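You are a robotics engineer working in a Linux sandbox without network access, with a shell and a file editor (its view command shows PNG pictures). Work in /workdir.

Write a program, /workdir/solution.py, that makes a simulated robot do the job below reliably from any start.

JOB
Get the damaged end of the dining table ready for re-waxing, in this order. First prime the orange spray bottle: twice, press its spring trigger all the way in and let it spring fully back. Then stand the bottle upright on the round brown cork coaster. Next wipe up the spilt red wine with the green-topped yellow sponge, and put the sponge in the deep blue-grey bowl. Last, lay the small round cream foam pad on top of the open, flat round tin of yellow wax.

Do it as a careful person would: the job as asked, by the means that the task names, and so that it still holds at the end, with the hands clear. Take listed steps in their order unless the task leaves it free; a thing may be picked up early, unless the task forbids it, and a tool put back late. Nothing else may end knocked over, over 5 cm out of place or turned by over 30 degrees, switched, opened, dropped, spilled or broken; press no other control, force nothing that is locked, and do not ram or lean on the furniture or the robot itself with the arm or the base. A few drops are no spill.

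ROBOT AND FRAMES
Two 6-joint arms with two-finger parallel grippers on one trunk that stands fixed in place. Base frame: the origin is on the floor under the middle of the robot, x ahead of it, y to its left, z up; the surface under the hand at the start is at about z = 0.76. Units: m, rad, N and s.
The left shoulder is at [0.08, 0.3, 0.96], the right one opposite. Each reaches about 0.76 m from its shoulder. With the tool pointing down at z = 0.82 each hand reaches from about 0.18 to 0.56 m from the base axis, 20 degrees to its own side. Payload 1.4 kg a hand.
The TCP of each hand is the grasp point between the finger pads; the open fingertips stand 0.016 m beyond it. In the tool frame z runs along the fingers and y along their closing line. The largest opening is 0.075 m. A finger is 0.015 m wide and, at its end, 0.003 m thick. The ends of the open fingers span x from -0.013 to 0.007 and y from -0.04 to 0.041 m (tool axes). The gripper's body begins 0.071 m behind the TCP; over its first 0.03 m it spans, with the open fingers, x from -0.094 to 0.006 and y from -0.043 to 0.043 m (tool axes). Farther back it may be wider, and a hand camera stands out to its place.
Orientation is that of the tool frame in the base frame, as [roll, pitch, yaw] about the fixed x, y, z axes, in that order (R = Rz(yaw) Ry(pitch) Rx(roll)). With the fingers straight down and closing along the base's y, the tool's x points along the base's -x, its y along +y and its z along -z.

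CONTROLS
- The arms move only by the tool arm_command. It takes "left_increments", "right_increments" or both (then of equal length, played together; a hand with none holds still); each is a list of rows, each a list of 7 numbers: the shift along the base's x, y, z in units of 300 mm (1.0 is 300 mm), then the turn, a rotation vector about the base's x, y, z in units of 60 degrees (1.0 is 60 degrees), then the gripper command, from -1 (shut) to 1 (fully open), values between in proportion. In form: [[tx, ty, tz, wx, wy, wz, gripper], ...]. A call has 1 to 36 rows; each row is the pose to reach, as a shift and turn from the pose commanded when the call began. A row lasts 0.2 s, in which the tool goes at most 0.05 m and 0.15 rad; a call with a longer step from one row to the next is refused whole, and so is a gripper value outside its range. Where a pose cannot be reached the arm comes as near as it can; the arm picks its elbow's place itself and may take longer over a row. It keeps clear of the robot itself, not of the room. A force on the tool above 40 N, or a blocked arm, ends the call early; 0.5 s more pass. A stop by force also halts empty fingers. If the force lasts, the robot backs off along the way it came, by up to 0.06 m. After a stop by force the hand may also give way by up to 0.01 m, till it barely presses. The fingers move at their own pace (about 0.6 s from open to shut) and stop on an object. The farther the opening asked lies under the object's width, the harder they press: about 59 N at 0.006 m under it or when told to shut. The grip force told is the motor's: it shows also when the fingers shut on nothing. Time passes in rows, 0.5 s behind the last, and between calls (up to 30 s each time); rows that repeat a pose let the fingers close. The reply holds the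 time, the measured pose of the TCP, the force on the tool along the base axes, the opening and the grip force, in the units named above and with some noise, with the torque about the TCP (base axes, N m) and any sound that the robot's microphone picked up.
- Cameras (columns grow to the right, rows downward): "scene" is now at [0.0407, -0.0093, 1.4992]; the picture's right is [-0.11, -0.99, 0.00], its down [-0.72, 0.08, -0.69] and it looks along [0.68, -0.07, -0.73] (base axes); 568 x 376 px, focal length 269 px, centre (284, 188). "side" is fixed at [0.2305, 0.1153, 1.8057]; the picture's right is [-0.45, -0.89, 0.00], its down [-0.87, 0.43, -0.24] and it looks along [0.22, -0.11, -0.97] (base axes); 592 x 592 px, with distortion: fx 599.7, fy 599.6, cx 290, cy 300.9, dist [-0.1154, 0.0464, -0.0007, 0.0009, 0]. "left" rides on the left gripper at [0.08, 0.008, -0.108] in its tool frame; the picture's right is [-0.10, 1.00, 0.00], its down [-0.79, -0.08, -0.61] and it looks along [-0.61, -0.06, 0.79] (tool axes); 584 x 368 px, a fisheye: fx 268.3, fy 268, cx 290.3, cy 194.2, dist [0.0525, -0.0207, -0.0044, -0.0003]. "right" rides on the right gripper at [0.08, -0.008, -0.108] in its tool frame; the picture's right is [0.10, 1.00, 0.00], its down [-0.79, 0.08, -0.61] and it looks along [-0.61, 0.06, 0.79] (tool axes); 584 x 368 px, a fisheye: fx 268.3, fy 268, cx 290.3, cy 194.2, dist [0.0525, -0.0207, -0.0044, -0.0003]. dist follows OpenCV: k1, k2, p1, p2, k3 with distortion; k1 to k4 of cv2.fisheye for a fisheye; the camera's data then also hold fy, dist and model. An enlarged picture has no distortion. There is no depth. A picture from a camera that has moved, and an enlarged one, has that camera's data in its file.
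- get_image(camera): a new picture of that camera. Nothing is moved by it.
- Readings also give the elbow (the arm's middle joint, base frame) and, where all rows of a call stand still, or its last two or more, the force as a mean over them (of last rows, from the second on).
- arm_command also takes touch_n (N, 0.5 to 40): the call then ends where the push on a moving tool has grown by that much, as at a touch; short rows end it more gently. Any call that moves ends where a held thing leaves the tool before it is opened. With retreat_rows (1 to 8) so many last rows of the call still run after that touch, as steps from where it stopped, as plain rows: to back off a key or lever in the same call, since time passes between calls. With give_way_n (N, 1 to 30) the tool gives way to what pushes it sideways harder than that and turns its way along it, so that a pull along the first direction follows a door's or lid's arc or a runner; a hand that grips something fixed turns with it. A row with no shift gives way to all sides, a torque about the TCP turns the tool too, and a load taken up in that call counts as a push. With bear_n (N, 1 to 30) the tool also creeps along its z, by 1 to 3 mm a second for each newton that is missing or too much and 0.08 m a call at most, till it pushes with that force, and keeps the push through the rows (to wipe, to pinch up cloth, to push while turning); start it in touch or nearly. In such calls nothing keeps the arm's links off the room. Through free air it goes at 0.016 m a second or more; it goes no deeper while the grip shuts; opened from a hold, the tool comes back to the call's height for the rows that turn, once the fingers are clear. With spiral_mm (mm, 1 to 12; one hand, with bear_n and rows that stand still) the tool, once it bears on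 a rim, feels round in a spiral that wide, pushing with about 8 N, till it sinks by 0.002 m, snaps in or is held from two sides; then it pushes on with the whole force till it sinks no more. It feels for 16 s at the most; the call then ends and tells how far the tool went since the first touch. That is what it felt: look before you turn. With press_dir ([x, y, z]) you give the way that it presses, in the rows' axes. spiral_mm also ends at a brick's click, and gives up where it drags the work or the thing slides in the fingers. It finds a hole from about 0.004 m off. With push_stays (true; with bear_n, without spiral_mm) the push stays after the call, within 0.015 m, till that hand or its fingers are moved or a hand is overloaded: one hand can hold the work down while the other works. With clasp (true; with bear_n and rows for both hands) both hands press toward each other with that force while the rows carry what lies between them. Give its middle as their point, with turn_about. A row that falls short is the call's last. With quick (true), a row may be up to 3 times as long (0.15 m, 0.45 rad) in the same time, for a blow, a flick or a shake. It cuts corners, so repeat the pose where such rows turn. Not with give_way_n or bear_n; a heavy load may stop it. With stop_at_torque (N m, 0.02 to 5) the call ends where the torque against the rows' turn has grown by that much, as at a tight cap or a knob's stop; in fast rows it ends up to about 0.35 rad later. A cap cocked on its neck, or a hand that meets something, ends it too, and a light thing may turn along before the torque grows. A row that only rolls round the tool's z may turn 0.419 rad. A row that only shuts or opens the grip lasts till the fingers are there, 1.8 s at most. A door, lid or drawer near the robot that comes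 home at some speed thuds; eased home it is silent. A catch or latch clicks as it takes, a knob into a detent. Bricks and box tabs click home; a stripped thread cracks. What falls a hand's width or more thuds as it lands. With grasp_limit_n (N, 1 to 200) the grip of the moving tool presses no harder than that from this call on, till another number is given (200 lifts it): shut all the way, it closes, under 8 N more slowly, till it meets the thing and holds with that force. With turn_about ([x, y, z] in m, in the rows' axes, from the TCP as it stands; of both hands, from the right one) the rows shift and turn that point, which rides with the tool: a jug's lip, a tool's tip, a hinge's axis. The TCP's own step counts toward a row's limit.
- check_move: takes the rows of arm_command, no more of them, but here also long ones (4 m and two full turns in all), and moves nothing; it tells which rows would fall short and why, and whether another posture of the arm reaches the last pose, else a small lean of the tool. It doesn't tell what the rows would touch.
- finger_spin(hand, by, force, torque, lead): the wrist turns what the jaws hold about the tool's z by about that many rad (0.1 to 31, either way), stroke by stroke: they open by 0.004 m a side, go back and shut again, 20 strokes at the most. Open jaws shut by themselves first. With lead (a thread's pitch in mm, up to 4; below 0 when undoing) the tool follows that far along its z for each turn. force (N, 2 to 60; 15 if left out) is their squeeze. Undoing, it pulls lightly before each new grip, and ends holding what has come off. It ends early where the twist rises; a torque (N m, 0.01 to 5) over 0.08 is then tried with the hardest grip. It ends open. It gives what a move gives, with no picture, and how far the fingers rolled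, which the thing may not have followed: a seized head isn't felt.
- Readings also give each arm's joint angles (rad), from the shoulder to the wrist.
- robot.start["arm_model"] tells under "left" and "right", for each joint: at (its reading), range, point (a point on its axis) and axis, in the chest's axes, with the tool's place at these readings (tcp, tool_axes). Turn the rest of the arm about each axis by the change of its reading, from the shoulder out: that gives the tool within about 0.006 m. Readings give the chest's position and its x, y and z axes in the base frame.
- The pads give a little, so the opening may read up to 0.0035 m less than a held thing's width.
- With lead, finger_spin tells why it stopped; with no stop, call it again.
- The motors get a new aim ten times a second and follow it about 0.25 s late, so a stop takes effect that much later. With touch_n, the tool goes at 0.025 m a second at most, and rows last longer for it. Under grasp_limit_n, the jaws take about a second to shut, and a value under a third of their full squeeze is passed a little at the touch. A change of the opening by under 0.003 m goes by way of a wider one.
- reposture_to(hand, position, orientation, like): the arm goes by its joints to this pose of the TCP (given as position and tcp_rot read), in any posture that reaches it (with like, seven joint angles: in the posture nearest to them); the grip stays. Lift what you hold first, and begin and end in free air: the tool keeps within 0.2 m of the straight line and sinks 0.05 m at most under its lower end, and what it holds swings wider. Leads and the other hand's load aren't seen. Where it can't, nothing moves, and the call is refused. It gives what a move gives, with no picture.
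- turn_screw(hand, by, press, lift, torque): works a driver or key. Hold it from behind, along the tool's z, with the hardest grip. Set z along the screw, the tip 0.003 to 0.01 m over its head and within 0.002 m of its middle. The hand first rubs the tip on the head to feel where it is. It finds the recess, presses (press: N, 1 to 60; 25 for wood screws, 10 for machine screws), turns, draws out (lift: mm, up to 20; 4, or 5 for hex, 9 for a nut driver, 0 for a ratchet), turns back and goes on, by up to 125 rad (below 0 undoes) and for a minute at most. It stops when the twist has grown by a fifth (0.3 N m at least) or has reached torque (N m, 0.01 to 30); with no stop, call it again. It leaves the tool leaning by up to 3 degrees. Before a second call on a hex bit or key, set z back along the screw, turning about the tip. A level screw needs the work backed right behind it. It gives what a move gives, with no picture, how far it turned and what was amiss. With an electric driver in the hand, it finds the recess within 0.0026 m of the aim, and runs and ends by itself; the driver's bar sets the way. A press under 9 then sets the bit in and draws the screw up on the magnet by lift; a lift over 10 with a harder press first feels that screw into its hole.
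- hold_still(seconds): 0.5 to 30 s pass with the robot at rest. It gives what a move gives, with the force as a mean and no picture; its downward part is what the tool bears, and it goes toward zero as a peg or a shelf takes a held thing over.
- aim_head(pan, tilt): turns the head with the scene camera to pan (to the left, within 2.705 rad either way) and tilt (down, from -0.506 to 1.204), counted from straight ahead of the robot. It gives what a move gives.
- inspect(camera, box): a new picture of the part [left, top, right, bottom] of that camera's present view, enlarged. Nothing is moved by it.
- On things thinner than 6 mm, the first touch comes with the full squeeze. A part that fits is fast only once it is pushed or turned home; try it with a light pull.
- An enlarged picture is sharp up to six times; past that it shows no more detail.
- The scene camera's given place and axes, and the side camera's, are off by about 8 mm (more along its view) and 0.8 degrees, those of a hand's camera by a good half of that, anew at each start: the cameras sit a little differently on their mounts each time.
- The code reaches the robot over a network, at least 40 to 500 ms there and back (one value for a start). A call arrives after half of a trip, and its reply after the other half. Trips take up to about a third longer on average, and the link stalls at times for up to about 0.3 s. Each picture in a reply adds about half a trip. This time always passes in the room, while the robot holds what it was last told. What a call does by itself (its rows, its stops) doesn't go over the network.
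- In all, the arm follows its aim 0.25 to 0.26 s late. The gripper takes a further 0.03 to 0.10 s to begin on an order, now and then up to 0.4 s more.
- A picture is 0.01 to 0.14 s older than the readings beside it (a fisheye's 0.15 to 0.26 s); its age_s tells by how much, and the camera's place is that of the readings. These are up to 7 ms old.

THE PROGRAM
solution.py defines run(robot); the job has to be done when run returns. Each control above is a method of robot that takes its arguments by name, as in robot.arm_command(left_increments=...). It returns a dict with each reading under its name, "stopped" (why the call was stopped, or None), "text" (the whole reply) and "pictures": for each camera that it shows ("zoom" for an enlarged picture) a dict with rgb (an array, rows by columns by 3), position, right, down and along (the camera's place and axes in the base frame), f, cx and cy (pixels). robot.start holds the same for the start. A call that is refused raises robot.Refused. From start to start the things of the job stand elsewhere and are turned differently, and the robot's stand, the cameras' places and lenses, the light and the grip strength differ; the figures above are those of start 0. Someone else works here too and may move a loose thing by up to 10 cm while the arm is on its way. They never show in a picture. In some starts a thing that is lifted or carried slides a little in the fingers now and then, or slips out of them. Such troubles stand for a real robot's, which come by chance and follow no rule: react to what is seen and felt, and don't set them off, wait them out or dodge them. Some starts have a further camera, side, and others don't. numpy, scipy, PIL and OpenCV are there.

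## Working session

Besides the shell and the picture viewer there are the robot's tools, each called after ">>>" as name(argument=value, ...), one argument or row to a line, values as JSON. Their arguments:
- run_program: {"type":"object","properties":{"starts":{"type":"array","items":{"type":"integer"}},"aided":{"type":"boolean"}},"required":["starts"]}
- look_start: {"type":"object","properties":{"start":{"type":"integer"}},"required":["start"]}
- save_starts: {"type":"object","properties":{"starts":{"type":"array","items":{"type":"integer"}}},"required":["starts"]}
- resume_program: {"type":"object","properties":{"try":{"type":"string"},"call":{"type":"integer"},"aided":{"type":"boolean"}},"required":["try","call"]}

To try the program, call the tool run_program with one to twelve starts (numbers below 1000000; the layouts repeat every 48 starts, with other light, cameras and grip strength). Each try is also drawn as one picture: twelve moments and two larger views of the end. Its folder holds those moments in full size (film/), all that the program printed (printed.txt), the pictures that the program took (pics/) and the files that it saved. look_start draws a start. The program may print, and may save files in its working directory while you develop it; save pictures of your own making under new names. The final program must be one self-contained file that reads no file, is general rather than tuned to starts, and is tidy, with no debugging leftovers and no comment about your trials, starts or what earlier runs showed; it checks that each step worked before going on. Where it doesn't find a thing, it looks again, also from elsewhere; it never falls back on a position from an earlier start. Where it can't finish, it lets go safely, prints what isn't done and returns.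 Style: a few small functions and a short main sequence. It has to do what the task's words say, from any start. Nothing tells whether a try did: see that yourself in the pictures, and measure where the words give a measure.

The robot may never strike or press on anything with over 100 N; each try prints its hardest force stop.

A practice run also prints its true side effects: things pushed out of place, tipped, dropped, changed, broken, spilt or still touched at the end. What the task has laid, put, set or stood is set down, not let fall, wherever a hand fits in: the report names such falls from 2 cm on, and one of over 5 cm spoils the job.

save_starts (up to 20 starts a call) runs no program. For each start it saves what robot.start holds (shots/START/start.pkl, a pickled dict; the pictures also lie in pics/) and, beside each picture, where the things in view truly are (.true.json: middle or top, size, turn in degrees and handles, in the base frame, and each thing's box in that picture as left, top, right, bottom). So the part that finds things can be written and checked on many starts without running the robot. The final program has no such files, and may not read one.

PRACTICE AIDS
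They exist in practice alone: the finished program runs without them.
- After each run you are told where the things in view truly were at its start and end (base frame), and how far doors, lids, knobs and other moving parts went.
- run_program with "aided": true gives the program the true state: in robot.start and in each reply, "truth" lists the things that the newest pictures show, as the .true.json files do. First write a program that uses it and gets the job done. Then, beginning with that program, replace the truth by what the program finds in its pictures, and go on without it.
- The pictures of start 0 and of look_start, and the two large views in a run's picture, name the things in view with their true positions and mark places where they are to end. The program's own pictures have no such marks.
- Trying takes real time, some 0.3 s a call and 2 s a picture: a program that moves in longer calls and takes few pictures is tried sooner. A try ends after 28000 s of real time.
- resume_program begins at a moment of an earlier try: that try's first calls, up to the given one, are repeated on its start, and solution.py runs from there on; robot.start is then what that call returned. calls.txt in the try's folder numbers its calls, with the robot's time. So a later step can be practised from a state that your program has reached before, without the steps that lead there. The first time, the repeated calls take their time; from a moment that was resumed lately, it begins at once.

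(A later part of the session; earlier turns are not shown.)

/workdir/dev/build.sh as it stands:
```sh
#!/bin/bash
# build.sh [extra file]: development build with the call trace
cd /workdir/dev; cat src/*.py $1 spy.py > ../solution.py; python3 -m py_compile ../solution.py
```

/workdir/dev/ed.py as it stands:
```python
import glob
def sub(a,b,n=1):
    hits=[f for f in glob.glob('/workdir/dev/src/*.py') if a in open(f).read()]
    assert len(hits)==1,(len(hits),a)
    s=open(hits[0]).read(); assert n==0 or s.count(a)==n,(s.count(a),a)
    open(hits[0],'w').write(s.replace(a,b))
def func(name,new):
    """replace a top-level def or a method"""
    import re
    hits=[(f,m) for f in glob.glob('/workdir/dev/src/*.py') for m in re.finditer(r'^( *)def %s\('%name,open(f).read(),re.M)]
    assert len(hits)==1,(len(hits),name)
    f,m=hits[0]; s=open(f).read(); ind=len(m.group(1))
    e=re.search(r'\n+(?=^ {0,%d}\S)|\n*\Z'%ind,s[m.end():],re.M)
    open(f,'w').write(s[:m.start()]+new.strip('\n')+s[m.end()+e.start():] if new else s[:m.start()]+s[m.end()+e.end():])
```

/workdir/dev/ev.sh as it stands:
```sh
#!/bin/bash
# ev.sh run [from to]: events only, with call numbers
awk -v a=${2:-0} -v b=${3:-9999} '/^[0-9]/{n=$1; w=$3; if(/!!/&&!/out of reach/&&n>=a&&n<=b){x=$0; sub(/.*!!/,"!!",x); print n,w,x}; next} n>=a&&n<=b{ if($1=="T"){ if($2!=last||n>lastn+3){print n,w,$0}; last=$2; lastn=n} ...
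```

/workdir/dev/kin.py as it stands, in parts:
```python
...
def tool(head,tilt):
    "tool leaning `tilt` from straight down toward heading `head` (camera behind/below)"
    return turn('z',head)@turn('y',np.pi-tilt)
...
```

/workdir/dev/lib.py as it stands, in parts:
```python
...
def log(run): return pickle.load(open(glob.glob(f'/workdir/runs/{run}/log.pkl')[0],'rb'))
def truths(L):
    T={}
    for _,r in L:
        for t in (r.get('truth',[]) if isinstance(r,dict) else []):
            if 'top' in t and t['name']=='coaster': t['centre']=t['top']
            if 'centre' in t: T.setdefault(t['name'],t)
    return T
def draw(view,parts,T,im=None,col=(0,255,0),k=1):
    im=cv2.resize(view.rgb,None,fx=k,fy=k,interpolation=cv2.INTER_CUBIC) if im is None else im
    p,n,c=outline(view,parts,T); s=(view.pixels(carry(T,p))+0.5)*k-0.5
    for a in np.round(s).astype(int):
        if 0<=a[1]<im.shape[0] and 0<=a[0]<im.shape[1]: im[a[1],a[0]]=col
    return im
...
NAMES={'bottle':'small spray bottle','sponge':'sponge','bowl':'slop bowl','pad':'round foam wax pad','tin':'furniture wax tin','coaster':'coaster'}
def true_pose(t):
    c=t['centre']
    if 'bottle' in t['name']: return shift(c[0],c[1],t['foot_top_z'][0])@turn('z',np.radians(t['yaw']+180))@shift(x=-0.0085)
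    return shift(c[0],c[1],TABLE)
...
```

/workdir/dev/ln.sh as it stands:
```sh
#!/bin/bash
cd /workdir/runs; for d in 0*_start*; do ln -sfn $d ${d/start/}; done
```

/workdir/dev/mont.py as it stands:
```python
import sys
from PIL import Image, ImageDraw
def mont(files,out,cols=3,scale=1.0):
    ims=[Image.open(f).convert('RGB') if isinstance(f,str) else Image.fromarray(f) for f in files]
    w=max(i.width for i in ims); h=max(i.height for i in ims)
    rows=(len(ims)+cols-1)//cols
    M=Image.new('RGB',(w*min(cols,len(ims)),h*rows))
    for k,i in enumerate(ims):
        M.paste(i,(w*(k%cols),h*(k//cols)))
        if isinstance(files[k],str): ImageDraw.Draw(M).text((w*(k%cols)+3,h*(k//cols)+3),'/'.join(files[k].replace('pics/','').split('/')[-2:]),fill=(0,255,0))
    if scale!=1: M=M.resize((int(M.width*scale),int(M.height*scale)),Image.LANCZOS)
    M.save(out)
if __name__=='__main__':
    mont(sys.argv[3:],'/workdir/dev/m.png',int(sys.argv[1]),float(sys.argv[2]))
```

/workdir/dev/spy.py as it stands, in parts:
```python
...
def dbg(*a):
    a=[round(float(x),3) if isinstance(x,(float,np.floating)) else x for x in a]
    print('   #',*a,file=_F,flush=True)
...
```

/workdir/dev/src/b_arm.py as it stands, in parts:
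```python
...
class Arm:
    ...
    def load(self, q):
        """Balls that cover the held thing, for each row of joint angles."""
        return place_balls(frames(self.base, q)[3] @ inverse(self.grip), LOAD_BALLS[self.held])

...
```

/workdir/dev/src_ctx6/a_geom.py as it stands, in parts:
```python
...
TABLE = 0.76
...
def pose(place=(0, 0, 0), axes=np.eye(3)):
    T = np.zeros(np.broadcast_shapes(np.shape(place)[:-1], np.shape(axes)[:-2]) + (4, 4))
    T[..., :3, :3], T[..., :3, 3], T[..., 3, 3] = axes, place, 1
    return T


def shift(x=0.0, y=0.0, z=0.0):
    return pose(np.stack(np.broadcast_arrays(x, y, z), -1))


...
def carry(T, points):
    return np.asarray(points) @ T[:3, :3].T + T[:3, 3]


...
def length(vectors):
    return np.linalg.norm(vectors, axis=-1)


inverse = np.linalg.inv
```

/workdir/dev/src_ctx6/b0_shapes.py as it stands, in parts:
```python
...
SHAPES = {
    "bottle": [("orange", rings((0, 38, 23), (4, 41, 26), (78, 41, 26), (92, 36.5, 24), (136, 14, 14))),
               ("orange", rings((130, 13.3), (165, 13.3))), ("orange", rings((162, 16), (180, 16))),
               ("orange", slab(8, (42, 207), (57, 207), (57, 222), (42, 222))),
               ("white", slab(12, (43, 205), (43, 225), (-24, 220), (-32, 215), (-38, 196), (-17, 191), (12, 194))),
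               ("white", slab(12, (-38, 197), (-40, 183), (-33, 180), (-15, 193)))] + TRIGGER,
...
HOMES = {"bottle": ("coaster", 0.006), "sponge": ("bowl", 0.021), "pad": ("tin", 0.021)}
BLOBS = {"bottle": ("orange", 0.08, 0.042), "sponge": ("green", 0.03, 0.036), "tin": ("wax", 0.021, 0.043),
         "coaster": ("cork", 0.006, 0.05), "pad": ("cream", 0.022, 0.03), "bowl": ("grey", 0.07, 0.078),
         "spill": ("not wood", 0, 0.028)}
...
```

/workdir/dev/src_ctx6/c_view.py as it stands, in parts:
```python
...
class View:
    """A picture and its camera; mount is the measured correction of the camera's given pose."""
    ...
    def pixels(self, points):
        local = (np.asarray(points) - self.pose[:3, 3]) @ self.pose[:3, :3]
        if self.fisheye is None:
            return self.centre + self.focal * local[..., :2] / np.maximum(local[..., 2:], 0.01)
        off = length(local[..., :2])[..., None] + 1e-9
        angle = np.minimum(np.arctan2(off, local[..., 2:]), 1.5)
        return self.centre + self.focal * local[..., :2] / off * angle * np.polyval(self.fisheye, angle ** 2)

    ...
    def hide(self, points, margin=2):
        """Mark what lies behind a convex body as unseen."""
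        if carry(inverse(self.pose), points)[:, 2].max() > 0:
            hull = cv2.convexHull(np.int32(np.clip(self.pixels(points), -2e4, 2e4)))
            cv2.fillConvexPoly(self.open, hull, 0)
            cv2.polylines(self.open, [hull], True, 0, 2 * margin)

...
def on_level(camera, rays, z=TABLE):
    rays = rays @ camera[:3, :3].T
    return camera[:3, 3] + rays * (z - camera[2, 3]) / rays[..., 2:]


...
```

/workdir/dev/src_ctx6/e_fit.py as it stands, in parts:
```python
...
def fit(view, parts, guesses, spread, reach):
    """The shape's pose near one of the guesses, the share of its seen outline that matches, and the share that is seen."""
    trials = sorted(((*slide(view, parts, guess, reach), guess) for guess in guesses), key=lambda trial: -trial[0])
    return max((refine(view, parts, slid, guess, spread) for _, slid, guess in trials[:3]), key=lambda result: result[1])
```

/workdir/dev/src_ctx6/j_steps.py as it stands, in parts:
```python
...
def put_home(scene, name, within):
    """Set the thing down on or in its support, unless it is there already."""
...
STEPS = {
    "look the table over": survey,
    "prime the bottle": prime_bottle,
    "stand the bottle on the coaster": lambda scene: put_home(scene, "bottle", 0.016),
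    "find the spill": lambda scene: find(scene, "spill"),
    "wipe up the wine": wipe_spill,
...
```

View /workdir/runs/028_216789/film.png

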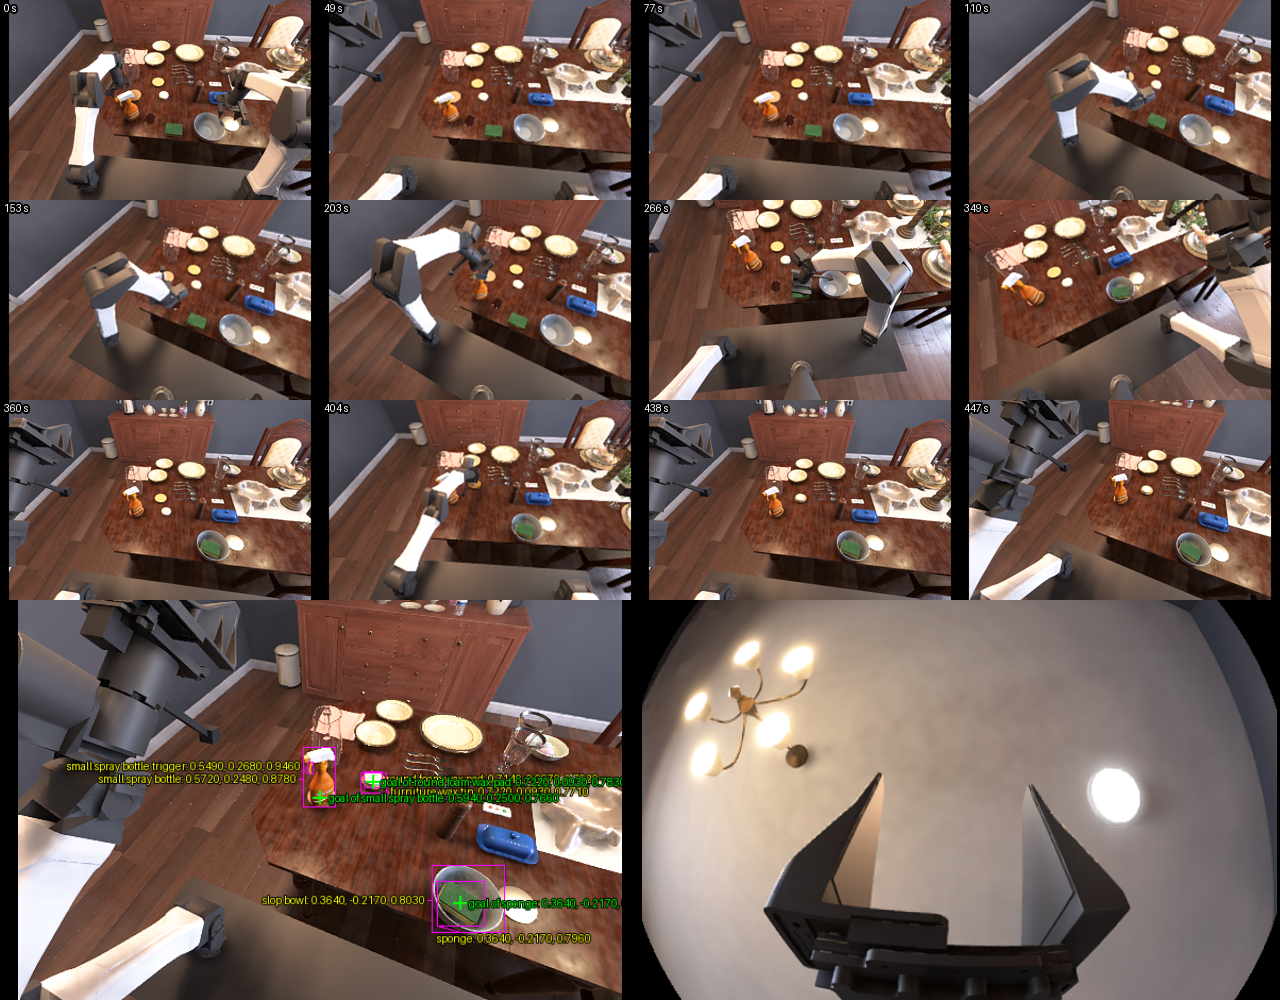

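```bash
cd /workdir/dev && cat > /tmp/e.py <<'E'
import sys; sys.path.insert(0,'/workdir/dev')
from ed import *
sub('put_home(scene, "bottle", 0.016)','put_home(scene, "bottle", 0.014)')
E
python3 /tmp/e.py; cat > x_moved.py <<'E'


# fault injection: the program believes a thing to be 4-9 cm from where it is, once per thing
import traceback as _tb2
_done=set(); _rng=np.random.default_rng(1)
def _spoil(scene,name):
    if name in _done: return
    _done.add(name); true=scene.places[name]
    for _ in range(200):
        a=_rng.uniform(0,2*np.pi); r=_rng.uniform(0.03,0.1)
        p=shift(r*np.cos(a),r*np.sin(a))@true
        if all(length(p[:2,3]-o[:2,3])>BLOBS[name][2]+BLOBS[n][2]+0.03 for n,o in scene.places.items() if n!=name) and 0.33<p[0,3]<0.66:
            scene.places[name]=p; dbg('INJECT',name,p[:2,3]-true[:2,3]); return
_find=find
def find(scene,name):
    _find(scene,name)
    if _tb2.extract_stack()[-2].name=='reach_for': _spoil(scene,name)
    return scene.places.get(name)
_hover=hover_home
def hover_home(scene,arm):
    global _rng
    _spoil(scene,HOMES[arm.held][0]); return _hover(scene,arm)
_survey=STEPS["look the table over"]
def _s(scene):
    global _rng
    _rng=np.random.default_rng(int(abs(scene.arms[0].tool[0,3])*1e6)); _survey(scene)
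STEPS["look the table over"]=_s
E
./build.sh x_moved.py
```

```text
(no output)
```

>>> run_program(
  starts=[83456,250,251,252,253,254],
  aided=true,
)

```text
start 83456: the program ran to its end; ended at 627 s after 387 calls; force stops 0; side effects: none; picture: runs/029_start83456/film.png
truly, at the start (base frame, m): small spray bottle trigger middle [0.359, -0.055, 0.94], turned to -0.0 degrees (shut 0.0, open 20.0); small spray bottle middle [0.348, -0.027, 0.872], turned 113.0 degrees; coaster top [0.453, 0.207, 0.766], turned -100.0 degrees; sponge middle [0.496, -0.209, 0.776]; slop bowl middle [0.612, -0.305, 0.803], turned 39.0 degrees; round foam wax pad middle [0.658, -0.083, 0.772]; furniture wax tin middle [0.733, 0.124, 0.771], turned -34.0 degrees; coaster middle [0.453, 0.207, 0.763], turned -100.0 degrees; water jug middle [0.601, 0.332, 0.865], turned 65.0 degrees; pepper mill middle [0.788, -0.159, 0.85], turned -135.0 degrees; folded napkin middle [0.747, 0.513, 0.762], its own corners [[0.747, 0.655, 0.761], [0.742, 0.651, 0.762], [0.749, 0.646, 0.763], [0.752, 0.647, 0.764]], 26% lying open; wax tin lid middle [0.813, -0.417, 0.764], turned -135.0 degrees; soup bowl middle [0.827, 0.332, 0.783], turned -95.0 degrees
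truly, at the end (base frame, m): small spray bottle trigger middle [0.475, 0.187, 0.946], turned to -0.0 degrees (shut 0.0, open 20.0); small spray bottle middle [0.459, 0.213, 0.878], turned 122.0 degrees; coaster top [0.453, 0.208, 0.766], turned -100.0 degrees; sponge middle [0.614, -0.306, 0.796]; slop bowl middle [0.612, -0.305, 0.803], turned 39.0 degrees; round foam wax pad middle [0.729, 0.12, 0.792]; furniture wax tin middle [0.733, 0.124, 0.771], turned -34.0 degrees
truly, parts that move: small spray bottle trigger turns from 0 (shut) to 20 (open) degrees: -0 at the start, -0 to 20 on the way, -0 at the end; remote off button slides from 0 (shut) to 2 (open) mm: -0 at the start, -0 to -0 on the way, -0 at the end; remote dim button slides from 0 (shut) to 2 (open) mm: -0 at the start, -0 to -0 on the way, -0 at the end
Trying to prime the bottle: the bottle is no longer where it was seen
Trying to wipe up the wine: the sponge has been moved
Trying to put the sponge in the bowl: the sponge cannot be brought to its place with this grip
Trying to lay the pad on the tin: the fingers did not close on the pad
The job is done.

start 250: the program ran to its end; ended at 972 s after 784 calls; force stops 0; side effects: slop bowl was pushed out of place; picture: runs/029_start250/film.png
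truly, at the start (base frame, m): small spray bottle trigger middle [0.341, -0.001, 0.94], turned to -0.0 degrees (shut 0.0, open 20.0); small spray bottle middle [0.33, 0.028, 0.872], turned 110.0 degrees; coaster top [0.417, 0.17, 0.766], turned -83.0 degrees; sponge middle [0.528, -0.219, 0.776]; slop bowl middle [0.675, -0.327, 0.803], turned -39.0 degrees; round foam wax pad middle [0.636, -0.027, 0.772]; furniture wax tin middle [0.697, 0.131, 0.771], turned -60.0 degrees; coaster middle [0.417, 0.17, 0.763], turned -83.0 degrees; water jug middle [0.601, 0.332, 0.865], turned 65.0 degrees; pepper mill middle [0.788, -0.159, 0.85], turned -135.0 degrees; folded napkin middle [0.747, 0.513, 0.762], its own corners [[0.747, 0.655, 0.761], [0.742, 0.651, 0.762], [0.749, 0.646, 0.763], [0.752, 0.647, 0.764]], 26% lying open; soup bowl middle [0.827, 0.332, 0.783], turned -95.0 degrees; wax tin lid middle [0.813, -0.417, 0.764], turned -135.0 degrees
truly, at the end (base frame, m): small spray bottle trigger middle [0.431, 0.136, 0.946], turned to -0.0 degrees (shut 0.0, open 20.0); small spray bottle middle [0.415, 0.163, 0.878], turned 121.0 degrees; coaster top [0.417, 0.17, 0.766], turned -83.0 degrees; sponge middle [0.714, -0.296, 0.797]; slop bowl middle [0.713, -0.29, 0.803], turned -71.0 degrees; round foam wax pad middle [0.798, -0.428, 0.78]; furniture wax tin middle [0.697, 0.131, 0.771], turned -60.0 degrees
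truly, parts that move: small spray bottle trigger turns from 0 (shut) to 20 (open) degrees: -0 at the start, -0 to 20 on the way, -0 at the end; remote off button slides from 0 (shut) to 2 (open) mm: -0 at the start, -0 to -0 on the way, -0 at the end; remote dim button slides from 0 (shut) to 2 (open) mm: -0 at the start, -0 to -0 on the way, -0 at the end; remote on button slides from 0 (shut) to 2 (open) mm: -0 at the start, -0 to -0 on the way, -0 at the end
Trying to prime the bottle: the bottle is no longer where it was seen
Trying to stand the bottle on the coaster: the bottle did not come to rest in the middle of the coaster
Trying to wipe up the wine: the sponge has been moved
Trying to lay the pad on the tin: the pad has been moved
Trying to lay the pad on the tin: the pad is not held well
Trying to lay the pad on the tin: stopped in row 1 (right hand): the arm was blocked (hand on something outside); the commanded pose is now the measured one
Trying to lay the pad on the tin: no hand reaches the pad and where it must go
Trying to lay the pad on the tin: the fingers did not close on the pad
Trying to lay the pad on the tin: no hand reaches the pad and where it must go
Not done: lay the pad on the tin; leave the bottle standing on the coaster

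start 251: the program ran to its end; ended at 535 s after 322 calls; force stops 0; side effects: none; picture: runs/029_start251/film.png
truly, at the start (base frame, m): small spray bottle trigger middle [0.491, 0.226, 0.94], turned to -0.0 degrees (shut 0.0, open 20.0); small spray bottle middle [0.46, 0.228, 0.872], turned 176.0 degrees; coaster top [0.596, 0.314, 0.766], turned -80.0 degrees; sponge middle [0.395, -0.016, 0.776]; slop bowl middle [0.418, -0.172, 0.803], turned -164.0 degrees; round foam wax pad middle [0.626, 0.001, 0.772]; furniture wax tin middle [0.732, 0.139, 0.771], turned -96.0 degrees; wax tin lid middle [0.43, -0.37, 0.764], turned 180.0 degrees; pepper mill middle [0.595, -0.17, 0.85], turned -180.0 degrees; butter dish lid middle [0.615, -0.35, 0.796], turned -90.0 degrees; butter dish middle [0.615, -0.35, 0.768], turned -90.0 degrees; salt shaker middle [0.655, -0.19, 0.804], turned -180.0 degrees; coaster middle [0.596, 0.314, 0.763], turned -80.0 degrees; remote off button middle [0.75, -0.308, 0.77], slid to -0.0 (shut 0.0, open 0.002); remote dim button middle [0.75, -0.331, 0.77], slid to -0.0 (shut 0.0, open 0.002); candle remote middle [0.75, -0.33, 0.764], turned -180.0 degrees
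truly, at the end (base frame, m): small spray bottle trigger middle [0.623, 0.3, 0.946], turned to -0.0 degrees (shut 0.0, open 20.0); small spray bottle middle [0.596, 0.314, 0.878], turned 152.0 degrees; coaster top [0.596, 0.314, 0.766], turned -80.0 degrees; sponge middle [0.422, -0.173, 0.797]; slop bowl middle [0.418, -0.172, 0.803], turned -164.0 degrees; round foam wax pad middle [0.731, 0.135, 0.792]; furniture wax tin middle [0.732, 0.139, 0.771], turned -96.0 degrees
truly, parts that move: small spray bottle trigger turns from 0 (shut) to 20 (open) degrees: -0 at the start, -0 to 20 on the way, -0 at the end; remote off button slides from 0 (shut) to 2 (open) mm: -0 at the start, -0 to -0 on the way, -0 at the end; remote dim button slides from 0 (shut) to 2 (open) mm: -0 at the start, -0 to -0 on the way, -0 at the end; remote on button slides from 0 (shut) to 2 (open) mm: -0 at the start, -0 to -0 on the way, -0 at the end
Trying to prime the bottle: the bottle is no longer where it was seen
Trying to wipe up the wine: the sponge is no longer where it was seen
The job is done.

start 252: the program ran to its end; ended at 629 s after 372 calls; force stops 0; side effects: none; picture: runs/029_start252/film.png
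truly, at the start (base frame, m): small spray bottle trigger middle [0.515, 0.148, 0.94], turned to -0.0 degrees (shut 0.0, open 20.0); small spray bottle middle [0.498, 0.173, 0.872], turned 125.0 degrees; coaster top [0.674, 0.238, 0.766], turned 29.0 degrees; sponge middle [0.446, -0.12, 0.776]; slop bowl middle [0.491, -0.292, 0.803], turned -13.0 degrees; round foam wax pad middle [0.683, -0.085, 0.772]; furniture wax tin middle [0.638, 0.049, 0.771], turned -82.0 degrees; wax tin lid middle [0.48, -0.47, 0.764], turned 180.0 degrees; pepper mill middle [0.645, -0.27, 0.85], turned -180.0 degrees; coaster middle [0.674, 0.238, 0.763], turned 29.0 degrees; salt shaker middle [0.705, -0.29, 0.804], turned -180.0 degrees; butter dish lid middle [0.665, -0.45, 0.796], turned -90.0 degrees; butter dish middle [0.665, -0.45, 0.768], turned -90.0 degrees; soup spoon middle [0.79, -0.19, 0.769], turned -88.0 degrees; remote off button middle [0.8, -0.408, 0.77], slid to -0.0 (shut 0.0, open 0.002); remote dim button middle [0.8, -0.431, 0.77], slid to -0.0 (shut 0.0, open 0.002)
truly, at the end (base frame, m): small spray bottle middle [0.678, 0.237, 0.878], turned 165.0 degrees; coaster top [0.674, 0.238, 0.766], turned 29.0 degrees; sponge middle [0.493, -0.292, 0.796]; slop bowl middle [0.491, -0.292, 0.803], turned -13.0 degrees; round foam wax pad middle [0.642, 0.052, 0.792]; furniture wax tin middle [0.638, 0.049, 0.771], turned -82.0 degrees
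truly, parts that move: small spray bottle trigger turns from 0 (shut) to 20 (open) degrees: -0 at the start, -0 to 20 on the way, -0 at the end; remote off button slides from 0 (shut) to 2 (open) mm: -0 at the start, -0 to -0 on the way, -0 at the end; remote dim button slides from 0 (shut) to 2 (open) mm: -0 at the start, -0 to -0 on the way, -0 at the end; remote on button slides from 0 (shut) to 2 (open) mm: -0 at the start, -0 to -0 on the way, -0 at the end
Trying to prime the bottle: the bottle has been moved
Trying to wipe up the wine: the sponge has been moved
Trying to lay the pad on the tin: the pad has been moved
The job is done.

start 253: the program ran to its end; ended at 651 s after 456 calls; force stops 0; side effects: none; picture: runs/029_start253/film.png
truly, at the start (base frame, m): small spray bottle trigger middle [0.403, 0.245, 0.94], turned to -0.0 degrees (shut 0.0, open 20.0); small spray bottle middle [0.415, 0.273, 0.872], turned 67.0 degrees; coaster top [0.564, 0.339, 0.766], turned 132.0 degrees; sponge middle [0.458, -0.032, 0.776]; slop bowl middle [0.469, -0.172, 0.803], turned 180.0 degrees; round foam wax pad middle [0.637, -0.073, 0.772]; furniture wax tin middle [0.656, 0.114, 0.771], turned 39.0 degrees; wax tin lid middle [0.43, -0.37, 0.764], turned 180.0 degrees; coaster middle [0.564, 0.339, 0.763], turned 132.0 degrees; pepper mill middle [0.595, -0.17, 0.85], turned -180.0 degrees; butter dish lid middle [0.615, -0.35, 0.796], turned -90.0 degrees; butter dish middle [0.615, -0.35, 0.768], turned -90.0 degrees; salt shaker middle [0.655, -0.19, 0.804], turned -180.0 degrees; water jug middle [0.81, 0.31, 0.865], turned 20.0 degrees; remote off button middle [0.75, -0.308, 0.77], slid to -0.0 (shut 0.0, open 0.002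); candle remote middle [0.75, -0.33, 0.764], turned -180.0 degrees
truly, at the end (base frame, m): small spray bottle trigger middle [0.524, 0.319, 0.946], turned to -0.0 degrees (shut 0.0, open 20.0); small spray bottle middle [0.551, 0.333, 0.878], turned 28.0 degrees; sponge middle [0.47, -0.171, 0.796]; slop bowl middle [0.469, -0.172, 0.803], turned 180.0 degrees; round foam wax pad middle [0.659, 0.11, 0.792]; furniture wax tin middle [0.656, 0.114, 0.771], turned 39.0 degrees
truly, parts that move: small spray bottle trigger turns from 0 (shut) to 20 (open) degrees: -0 at the start, -0 to 20 on the way, -0 at the end; remote off button slides from 0 (shut) to 2 (open) mm: -0 at the start, -0 to -0 on the way, -0 at the end
Trying to prime the bottle: stopped in row 4 (right hand): the arm was blocked; the commanded pose is now the measured one
Trying to wipe up the wine: the sponge has been moved
Trying to lay the pad on the tin: the pad has been moved
Trying to lay the pad on the tin: the pad did not come to rest in the middle of the tin
The job is done.

start 254: the program ran to its end; ended at 950 s after 643 calls; force stops 0; side effects: wax pad doesn't lie flat; picture: runs/029_start254/film.png
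truly, at the start (base frame, m): small spray bottle trigger middle [0.517, 0.143, 0.94], turned to -0.0 degrees (shut 0.0, open 20.0); small spray bottle middle [0.518, 0.174, 0.872], turned 89.0 degrees; coaster top [0.684, 0.27, 0.766], turned 7.0 degrees; sponge middle [0.477, -0.115, 0.776]; slop bowl middle [0.476, -0.269, 0.803], turned 94.0 degrees; round foam wax pad middle [0.672, -0.132, 0.772]; furniture wax tin middle [0.667, 0.024, 0.771], turned -87.0 degrees; wax tin lid middle [0.48, -0.42, 0.764], turned 180.0 degrees; pepper mill middle [0.645, -0.22, 0.85], turned -180.0 degrees; butter dish lid middle [0.665, -0.4, 0.796], turned -90.0 degrees; butter dish middle [0.665, -0.4, 0.768], turned -90.0 degrees; coaster middle [0.684, 0.27, 0.763], turned 7.0 degrees; salt shaker middle [0.705, -0.24, 0.804], turned -180.0 degrees; remote off button middle [0.8, -0.358, 0.77], slid to -0.0 (shut 0.0, open 0.002); remote dim button middle [0.8, -0.381, 0.77], slid to -0.0 (shut 0.0, open 0.002); candle remote middle [0.8, -0.38, 0.764], turned -180.0 degrees
truly, at the end (base frame, m): small spray bottle trigger middle [0.718, 0.268, 0.946], turned to -0.0 degrees (shut 0.0, open 20.0); small spray bottle middle [0.687, 0.268, 0.878], turned -180.0 degrees; coaster top [0.684, 0.27, 0.766], turned 7.0 degrees; sponge middle [0.479, -0.269, 0.796]; slop bowl middle [0.476, -0.269, 0.803], turned 94.0 degrees; round foam wax pad middle [0.622, -0.011, 0.786]; furniture wax tin middle [0.667, 0.024, 0.771], turned -87.0 degrees
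truly, parts that move: small spray bottle trigger turns from 0 (shut) to 20 (open) degrees: -0 at the start, -0 to 20 on the way, -0 at the end; remote off button slides from 0 (shut) to 2 (open) mm: -0 at the start, -0 to -0 on the way, -0 at the end; remote dim button slides from 0 (shut) to 2 (open) mm: -0 at the start, -0 to -0 on the way, -0 at the end; remote on button slides from 0 (shut) to 2 (open) mm: -0 at the start, -0 to -0 on the way, -0 at the end
Trying to prime the bottle: the bottle has been moved
Trying to stand the bottle on the coaster: the bottle did not come to rest in the middle of the coaster
Trying to wipe up the wine: the sponge has been moved
Trying to lay the pad on the tin: the pad is not held well
Trying to lay the pad on the tin: the pad was not found
Trying to lay the pad on the tin: the pad was not found
Trying to lay the pad on the tin: the pad was not found
Trying to lay the pad on the tin: the pad was not found
Trying to lay the pad on the tin: the pad was not found
Not done: lay the pad on the tin; leave the bottle standing on the coaster
```

```bash
cd /workdir/dev && ./ln.sh; grep -n "search tin" ../runs/029_250/trace.txt | head -14 | cut -c1-130; ./ev.sh 029_250 230 520 | grep -v "^[0-9]* [a-z_>]* T spo" | head -70
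```

```text
37:   # search tin [0.409 0.167 0.781] [0.408 0.173 0.76 ] 0.528 1.0 True
39:   # search tin [0.695 0.131 0.781] [0.693 0.128 0.764] 0.396 1.0 False
41:   # search tin [ 0.589 -0.14   0.781] [ 0.586 -0.142  0.76 ] 0.135 0.919 False
43:   # search tin [ 0.675 -0.189  0.781] [ 0.675 -0.195  0.76 ] 0.109 1.0 False
45:   # search tin [ 0.637 -0.025  0.781] [ 0.629 -0.036  0.76 ] 0.185 1.0 True
47:   # search tin [0.659 0.499 0.781] [0.649 0.497 0.76 ] 0.181 1.0 False
49:   # search tin [ 0.684 -0.348  0.781] [ 0.698 -0.337  0.76 ] 0.166 1.0 False
506:   # search tin [0.697 0.133 0.781] [0.692 0.129 0.764] 0.434 1.0 False
508:   # search tin [ 0.509 -0.214  0.781] [ 0.515 -0.209  0.76 ] 0.147 1.0 False
510:   # search tin [ 0.599 -0.141  0.781] [ 0.586 -0.143  0.76 ] 0.098 1.0 False
512:   # search tin [ 0.674 -0.187  0.781] [ 0.676 -0.195  0.76 ] 0.091 1.0 False
514:   # search tin [0.893 0.346 0.781] [0.888 0.37  0.76 ] 0.249 1.0 False
516:   # search tin [0.851 0.308 0.781] [0.821 0.315 0.76 ] 0.192 1.0 False
518:   # search tin [0.705 0.398 0.781] [0.726 0.417 0.76 ] 0.287 1.0 True
235 # direct [inf 4.283]
235 # relay 4.302 [.528 -.22 .76]
235 # grip sponge right 37 [[.056 .826 1.456 .738 -.528 -1.606]]
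240 # moved sponge [. . -.001]
243 # track sponge [.001 .002 -.001] [-1. -. .] .981 1.0
247 # track sponge [-. .002 -.] [-1. -. .] .981 1.0
254 # bring .03 [[.403 .671 1.763 .364 -.426 -1.131]] [.001 .004 -.002]
255 # scrub [.466 -.085 .76] [.043 .04 .035] [-.04 -.04 .] [.04 .045 .]
259 # bring .659 [[.111 .755 1.462 .723 -.505 -1.445]] [.001 .004 -.002]
263 # wine left 0 .0
263 # INJECT bowl [-.07 -.017]
263 # bring 2.162 [[-.156 .957 1.139 .717 -.437 -1.167]] [.001 .004 -.002]
269 # moved bowl [.071 .017 -.]
269 # bring .657 [[-.357 .475 1.425 1.011 -.493 -1.383]] [.001 .004 -.002]
275 # bring 3.195 [[-.058 1.226 .639 .762 -.175 -.573]] [.001 .004 -.002]
279 # moved bowl [. . -.]
281 # track bowl [.005 -.002 .] [-. -1. .] .839 .577
292 set_down>withdraw>jaws T bowl [.672, -.328, .803] -44.0 1
293 set_down>withdraw>line T bowl [.67, -.326, .803] -41.0 0
301 # at home sponge .002
323 # at home pad .42
326 # INJECT pad [.017 -.036]
326 # direct [inf 18.834]
326 # relay 20.149 [.651 -.063 .76]
326 # grip pad right 78 [[.252 1.092 1.201 .015 -.549 -.442]]
330 # moved pad [-.017 .036 .]
330 # TROUBLE the pad has been moved
343 # at home pad .422
346 # direct [inf 19.909]
346 # relay 21.211 [.634 -.027 .76]
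346 # grip pad right 94 [[.289 1.156 1.051 .186 -.672 -.59]]
351 # moved pad [.001 . -.001]
353 # track pad [.003 .003 -.002] [1. -1. -.] .887 1.0
357 # track pad [.002 .002 .] [2. -2. -.] .891 1.0
360 put_home>pick_up>jaws T pad [.64, -.026, .773] .786
364 # bring 18.684 [[-.174 1.403 .603 .06 -.106 -.071]] [.005 .005 -.002]
369 # moved tin [-.001 .005 -.]
371 # track tin [-.011 -.011 -.005] [-1. -1. -.] .732 1.0
372 hover_home>settle>line T pad [.792, -.411, .822] .838
373 hover_home>settle>line T bowl [.67, -.327, .803] -44.0 0
373 hover_home>settle>line T pad [.786, -.416, .821] .836
374 hover_home>settle>line T bowl [.67, -.327, .803] -45.0 1
374 hover_home>settle>line T pad [.788, -.417, .819] .835
375 hover_home>settle>line T bowl [.67, -.327, .803] -46.0 0
375 hover_home>settle>line T pad [.783, -.419, .817] .833
376 hover_home>settle>line T pad [.783, -.42, .817] .832
378 set_down>settle>line T bowl [.673, -.33, .806] -47.0 6
378 set_down>settle>line T pad [.789, -.428, .804] .822
379 set_down>settle>line T bowl [.672, -.329, .805] -48.0 4
379 set_down>settle>line T pad [.786, -.407, .793] .819
379 # TROUBLE the pad is not held well
380 let_go>withdraw>jaws T bowl [.664, -.313, .803] -39.0 0
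380 let_go>withdraw>jaws T pad [.779, -.418, .78] .792
381 let_go>withdraw>line T bowl [.66, -.31, .803] -41.0 0
412 # anchor tin [-.026 -.036 -.04] .615 1.0
423 # anchor tin [.041 -.023 -.03] .668 1.0
434 # at home pad .036
464 # anchor tin [-.031 -.037 -.039] .434 1.0
464 # anchor sponge [.043 -.064 -.032] .864 1.0
474 # anchor tin [-.026 -.019 .003] .125 1.0
474 # anchor sponge [.019 .008 -.018] .875 1.0
481 # direct [inf 26.855]
481 # relay 37.321 [.588 -.136 .76]
481 # grip pad right 7 [[-.243 1.365 .594 .237 -.199 -.142]]
491 # moved pad [. . .]
494 # track pad [.012 .024 -.012] [-1. -2. .] .644 1.0
495 close_in>settle>line T bowl [.662, -.309, .803] -33.0 0
496 close_in>settle>line T bowl [.662, -.309, .803] -30.0 0
499 close_in>settle>line T bowl [.661, -.309, .803] -29.0 0
500 close_in>settle>line !! stopped in row 1 (right hand): the arm was blocked (hand on something outside); the commanded pose is 
```

```bash
cd /workdir/dev && ./ev.sh 029_254 290 420 | grep -v "^[0-9]* [a-z_>]* T spo" | head -40
```

```text
291 # moved sponge [-.052 -.021 -.]
291 # TROUBLE the sponge has been moved
298 # direct [inf 2.774]
298 # relay 1.339 [.502 -.067 .76]
298 # grip sponge right 87 [[.513 .701 1.704 .413 .419 .881]]
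302 # moved sponge [.001 -. -.001]
304 # track sponge [-.001 .008 .004] [1. -1. 1.] .974 1.0
308 # track sponge [. -. -.001] [1. -1. .] .974 1.0
314 # bring .042 [[.813 1.101 .948 .825 .455 1.012]] [-.001 .007 .004]
315 # scrub [.469 .064 .76] [.044 .038 .035] [-.055 -.05 .] [.045 .05 .]
319 # bring .73 [[.577 .613 1.702 .376 .276 .514]] [-.001 .007 .004]
323 # wine left 0 .0
323 # INJECT bowl [.07 -.032]
323 # bring 2.298 [[-.001 .659 1.716 .244 -.001 -.001]] [-.001 .007 .004]
328 # moved bowl [-.07 .032 -.]
328 # bring .655 [[-.203 .093 1.959 .574 -.101 -.176]] [-.001 .007 .004]
333 # bring 2.272 [[.124 .461 2.043 .146 .189 .338]] [-.001 .007 .004]
337 # moved bowl [. . -.001]
339 # track bowl [.006 -.007 -.001] [-1. -2. .] .904 .462
352 # at home sponge .002
358 # at home pad .156
361 # INJECT pad [-.051 .016]
361 # direct [2.687 1.063]
361 # grip pad right 443 [[.452 1.113 1.033 .484 .625 .807]]
368 # moved pad [. . .]
371 # track pad [.027 .003 .01] [1. -. .] .5 .88
375 # track pad [.01 -.006 -.001] [1. -. .] .465 1.0
382 put_home>pick_up>jaws T pad [.673, -.132, .773] .786
386 # INJECT tin [-.034 .014]
386 # bring .43 [[.539 1.228 .776 .352 .011 .011]] [.038 -.003 .008]
387 hover_home>bring>travel !! stopped in row 20 (right hand): the held thing left the tool; the commanded pose is now the measure
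387 # TROUBLE the pad is not held well
```

```bash
cd /workdir/dev && cat pic.py spotev.py roundset.py research.py; awk '/^[0-9]/{n=$1} /search tin/{print n,$0}' ../runs/029_250/trace.txt | awk '{if($(NF-2)>0.35) print}' | head -12 | cut -c1-120
```

```text
import sys,pickle,glob
sys.path.insert(0,'/workdir/dev')
from mont import mont
import cv2,numpy as np
# pic.py cols scale run:n,n,n run:n,n
ims=[]
for a in sys.argv[3:]:
    run,ns=a.split(':'); L=pickle.load(open(sorted(glob.glob(f'/workdir/runs/{run}/log.pkl'))[-1],'rb'))
    for n in ns.split(','):
        r=[r for t,r in L if isinstance(r,dict) and r.get('pictures') and r.get('n',0)>=int(n)]
        r=r[0] if r else [r for t,r in L if isinstance(r,dict) and r.get('pictures')][-1]
        im=list(r['pictures'].values())[0]['rgb'].copy(); cv2.putText(im,'%s:%d'%(run,r.get('n',0)),(3,14),0,0.5,(0,255,0)); ims.append(im)
mont(ims,'/workdir/dev/m.png',int(sys.argv[1]),float(sys.argv[2]))
from lib import *
import multiprocessing as mp
R=pickle.load(open('rounds.pkl','rb'))
AUG=[(1,1,1),(1.3,1.35,1.45),(0.65,0.62,0.55),(1.1,1,0.85),(0.95,1.03,1.2)]
def aug(p,g): p=dict(p); p['rgb']=np.uint8(np.clip(p['rgb']*np.array(g),0,255)); return p
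def go(r):
    d=r[2]; out=[]; mid=np.mean([d['tr'][NAMES[n]]['centre'] for n in NAMES],0)
    for a,g in enumerate(AUG):
        v=View(aug(d['pic'],g),d['mount']); v.hide(PLATE)
        for n in SHAPES:
            if n=='sponge':
                for _,pts in SHAPES['bottle']: v.hide(carry(true_pose(d['tr'][NAMES['bottle']]),pts))
            P=[p for p in spot(v,n,mid,0.7) if cv2.pointPolygonTest(d['table'],p[:2].tolist(),True)>-0.12]; c=d['tr'][NAMES[n]]['centre']
            out.append((n,a,next((i for i,p in enumerate(P) if length(p[:2]-c[:2])<0.04),9),r[0][-3:]))
    return out
if __name__=='__main__':
  with mp.Pool(2) as p: O=sum(p.map(go,R),[])
  for n in SHAPES: print(n,[np.bincount([o[2] for o in O if o[:2]==(n,a)],minlength=10)[[0,1,2,9]].tolist() for a in range(len(AUG))],[(o[3],o[1]) for o in O if o[0]==n and o[2]==9][:8])
from lib import *
import os,multiprocessing as mp
# colours of the round things in every survey's wide picture
def go(d):
    try: L=log(os.path.basename(d)); M=[r for t,r in L if t=='mounts'][0]; [r for t,r in L if t=='table'][0]
    except Exception: return None
    tr=truths(L); i=[i for i,(t,r) in enumerate(L) if t=='mounts'][0]
    w=[r for t,r in L[i:] if t=='get_image'][0]; v=View(w['pictures']['scene'],M[0]); hsv=cv2.cvtColor(v.smooth,cv2.COLOR_RGB2HSV); out={}
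    Z=[View(r['pictures']['zoom']) for t,r in L[i:] if t=='inspect' and 'survey' in r['stack']]
    for z in Z: z.pose=v.pose@inverse(v.given)@z.given
    for n,nm,h in (('tin',NAMES['tin'],.021),('coaster','coaster',.006),('pad',NAMES['pad'],.024),('lid','wax tin lid',.008)):
        if nm not in tr: continue
        c=np.r_[tr[nm]['centre'][:2],TABLE+h]; g=level_grid(c,0.018,0.002,c[2])
        col=np.median(sample(hsv,v.pixels(g)).reshape(-1,3),0)
        z=min(Z,key=lambda z:length(z.pixels(c)-z.centre)+1e4*(abs(z.pixels(c)/z.rgb.shape[1::-1]-.5).max()>.3)) if Z else None
        ok=z is not None and abs(z.pixels(c)/z.rgb.shape[1::-1]-.5).max()<.3
        out[n]=(col,z.colours(level_grid(c,0.06,0.001,c[2])) if ok else None)
    return d[8:],out,dict(pic=w['pictures']['scene'],mount=M[0],tr=tr,zooms=[r['pictures']['zoom'] for t,r in L[i:] if t=='inspect' and 'survey' in r['stack']],state=w['state'],table=[r for t,r in L if t=='table'][0])
with mp.Pool(2) as p: R=[r for r in p.map(go,sorted(glob.glob('../runs/0[12]*_start*'))) if r]
R=list({r[0].split('start')[1]:r for r in R}.values()); pickle.dump(R,open('rounds.pkl','wb')); print(len(R))
for n in ('tin','coaster','pad','lid'):
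    C=np.array([r[1][n][0] for r in R if n in r[1]]); print(n,np.percentile(C,[0,5,50,95,100],axis=0).T.round().tolist())
R.sort(key=lambda r:r[1]['tin'][0][1]); S=R[:7]+R[-3:]
print([(r[0],r[1]['tin'][0][1]) for r in S])
mont([r[1][n][1] if r[1][n][1] is not None else np.zeros((120,120,3),np.uint8) for n in('tin','coaster','pad') for r in S],'m.png',10,1.1)
exec(open('lib.py').read())
import os
old=[("cream", rings((0, 28.5), (3, 32.5), (21, 32.5), (24, 28.5)))]
for d in sorted(glob.glob('../runs/01[123]*')):
    run=os.path.basename(d); L=log(run); M=[r for t,r in L if t=='mounts'][0]; out=[]; done=[]
    for t,r in L:
        if t=='inspect' and r['stack'][-3]=='search':
            v=View(r['pictures']['zoom'],M[0]); c=on_level(v.pose,v.rays(np.array(v.rgb.shape[1::-1])/2),TABLE+0.022)
            T=[x for x in r['truth'] if x['name']==NAMES['pad']]
            if not T or length(c[:2]-T[0]['centre'][:2])>0.02: continue
            P=np.array(T[0]['centre'])
            if any(length(P-x)<0.05 for x in done): continue
            done.append(P)
            for sh in (old,SHAPES['pad']):
                S,m,_=fit(v,sh,[shift(*c[:2],P[2]-0.012)],[0.03,0.03,0.002,0.005,0.005,0.001],0.04); out.append('%.0fmm %.2f'%(1000*length(S[:2,3]-P[:2]),m))
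            out.append('|')
    print(run,*out)
32    # search tin [0.409 0.167 0.781] [0.408 0.173 0.76 ] 0.528 1.0 True
33    # search tin [0.695 0.131 0.781] [0.693 0.128 0.764] 0.396 1.0 False
307    # search tin [0.697 0.133 0.781] [0.692 0.129 0.764] 0.434 1.0 False
316    # search tin [0.697 0.132 0.781] [0.693 0.129 0.764] 0.374 1.0 False
319    # search tin [ 0.799 -0.41   0.781] [ 0.802 -0.413  0.76 ] 0.604 0.496 False
339    # search tin [ 0.802 -0.413  0.781] [ 0.804 -0.413  0.76 ] 0.582 0.542 False
343    # search tin [ 0.798 -0.409  0.781] [ 0.801 -0.416  0.76 ] 0.566 0.538 False
369    # search tin [ 0.804 -0.413  0.781] [ 0.802 -0.408  0.76 ] 0.758 0.108 False
434    # search tin [ 0.804 -0.413  0.781] [ 0.805 -0.409  0.76 ] 0.773 0.319 False
552    # search tin [ 0.805 -0.409  0.781] [ 0.805 -0.408  0.76 ] 0.921 0.273 False
617    # search tin [ 0.805 -0.408  0.781] [ 0.804 -0.408  0.76 ] 0.814 0.312 False
734    # search tin [ 0.804 -0.408  0.781] [ 0.833 -0.418  0.76 ] 0.565 0.546 False
```

```bash
cd /workdir/dev && python3 pic.py 4 0.5 029_250:33,307,319,32
```

```text
(no output)
```

View /workdir/dev/m.png

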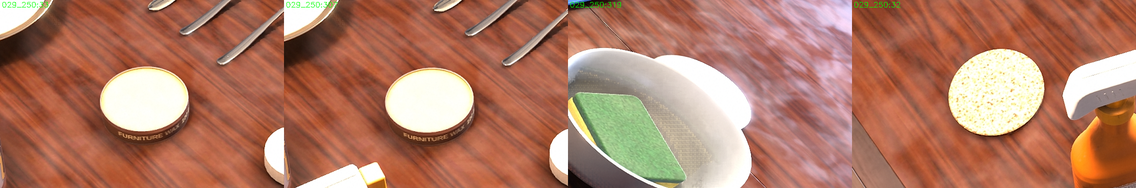

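```bash
cd /workdir/dev && cat > tinset.py <<'E'
from lib import *
import os,multiprocessing as mp
# every head close-up that shows the tin, the coaster, the pad or the lid near its middle
def go(d):
    try: L=log(os.path.basename(d)); M=[r for t,r in L if t=='mounts'][0]
    except Exception: return []
    tr=truths(L); out=[]; wide=None; got={}
    if not tr: return []
    for t,r in L:
        if not isinstance(r,dict) or t=='start': continue
        for x in r.get('truth',[]):
            if 'centre' in x: tr[x['name']]=x
        if t=='get_image': wide=r['pictures'].get('scene')
        if t=='inspect' and wide and r['kw']['camera']=='scene':
            p=r['pictures']['zoom']; G=lambda p:pose(p["position"], np.stack([p[k] for k in ("right", "down", "along")], 1))
            P=G(wide)@M[0]@inverse(G(wide))@G(p); mid=np.r_[(np.array(p['rgb'].shape[1::-1])/2-[p['cx'],p['cy']])/p['f'],1]
            for n,nm,h in (('tin',NAMES['tin'],.021),('coaster','coaster',.006),('pad',NAMES['pad'],.022),('lid','wax tin lid',.008)):
                if nm not in tr: continue
                c=np.array(tr[nm]['centre']); pt=on_level(P,mid,TABLE+h)
                cover={'tin':'pad','coaster':'bottle','pad':'tin'}.get(n)
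                if cover and NAMES[cover] in tr and length(c[:2]-tr[NAMES[cover]]['centre'][:2])<0.06: continue
                if length(pt[:2]-c[:2])<0.025 and got.get(n,0)<1 and p['f']>1000:
                    got[n]=got.get(n,0)+1; out.append(dict(run=os.path.basename(d),n=r['n'],name=n,pic=p,pose=P,point=pt,true=c,bottle=true_pose(tr[NAMES['bottle']]) if NAMES['bottle'] in tr else None))
    return out
if __name__=='__main__':
    with mp.Pool(2) as p: R=sum(p.map(go,sorted(glob.glob('../runs/0[1-9]*_start*')),1),[])
    R=list({(r['run'].split('start')[1],r['name']):r for r in R}.values()); pickle.dump(R,open('tinset.pkl','wb'))
    from collections import Counter; print(Counter(r['name'] for r in R))
E
time python3 tinset.py; cat > tinev.py <<'E'
from lib import *
import multiprocessing as mp
R=pickle.load(open('tinset.pkl','rb'))
def view_of(r,g=(1,1,1)):
    p=dict(r['pic']); p['rgb']=np.uint8(np.clip(p['rgb']*np.array(g),0,255)); v=View(p); v.pose=r['pose']
    if r['bottle'] is not None:
        for _,pts in SHAPES['bottle']: v.hide(carry(r['bottle'],pts),1+int(v.focal[0]/250))
    return v
def go(a):
    r,shape,g=a; v=view_of(r,g)
    S,m,sh=fit(v,shape,[shift(*r['point'][:2],TABLE)],[0.03,0.03,0.002,0.005,0.005,0.001],0.04)
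    return m,1000*(S[:3,3]-np.r_[r['true'][:2],TABLE]),S,sh
def ev(name,shape,g=(1,1,1)):
    rs=[r for r in R if r['name']==name]
    with mp.Pool(2) as p: O=p.map(go,[(r,shape,g) for r in rs])
    m=np.array([o[0] for o in O]); e=np.array([o[1] for o in O])
    print(name,len(m),'match',np.percentile(m,[0,5,25,50,75,95,100]).round(2),'err',np.median(e,0).round(1),e.std(0).round(1)); return rs,O
if __name__=='__main__':
    ims=[]
    for n in ('tin','pad','coaster'):
        rs,O=ev(n,SHAPES[n])
        for k in np.argsort([o[0] for o in O])[:5]:
            v=view_of(rs[k]); im=draw(v,SHAPES[n],O[k][2]); c=np.int32(v.pixels(O[k][2][:3,3]+[0,0,.012])); ims.append(im[max(c[1]-110,0):c[1]+110,max(c[0]-120,0):c[0]+120])
    mont(ims,'m.png',5,1)
E
python3 tinev.py
```

```text
Counter({'tin': 75, 'coaster': 75, 'pad': 75, 'lid': 6})
tin 75 match [0.41 0.7  0.91 0.96 0.98 0.98 0.98] err [-3.4 -0.4  3.2] [0.8 0.8 0.8]
pad 75 match [0.94 0.95 0.97 0.97 0.98 0.99 0.99] err [-1.9  0.1  2. ] [0.5 0.6 0.3]
coaster 75 match [0.71 0.82 0.87 0.9  0.97 0.98 0.98] err [-2.3 -1.2  2.6] [1.1 0.8 1.2]
real	0m9.626s
user	0m4.421s
sys	0m5.406s
```

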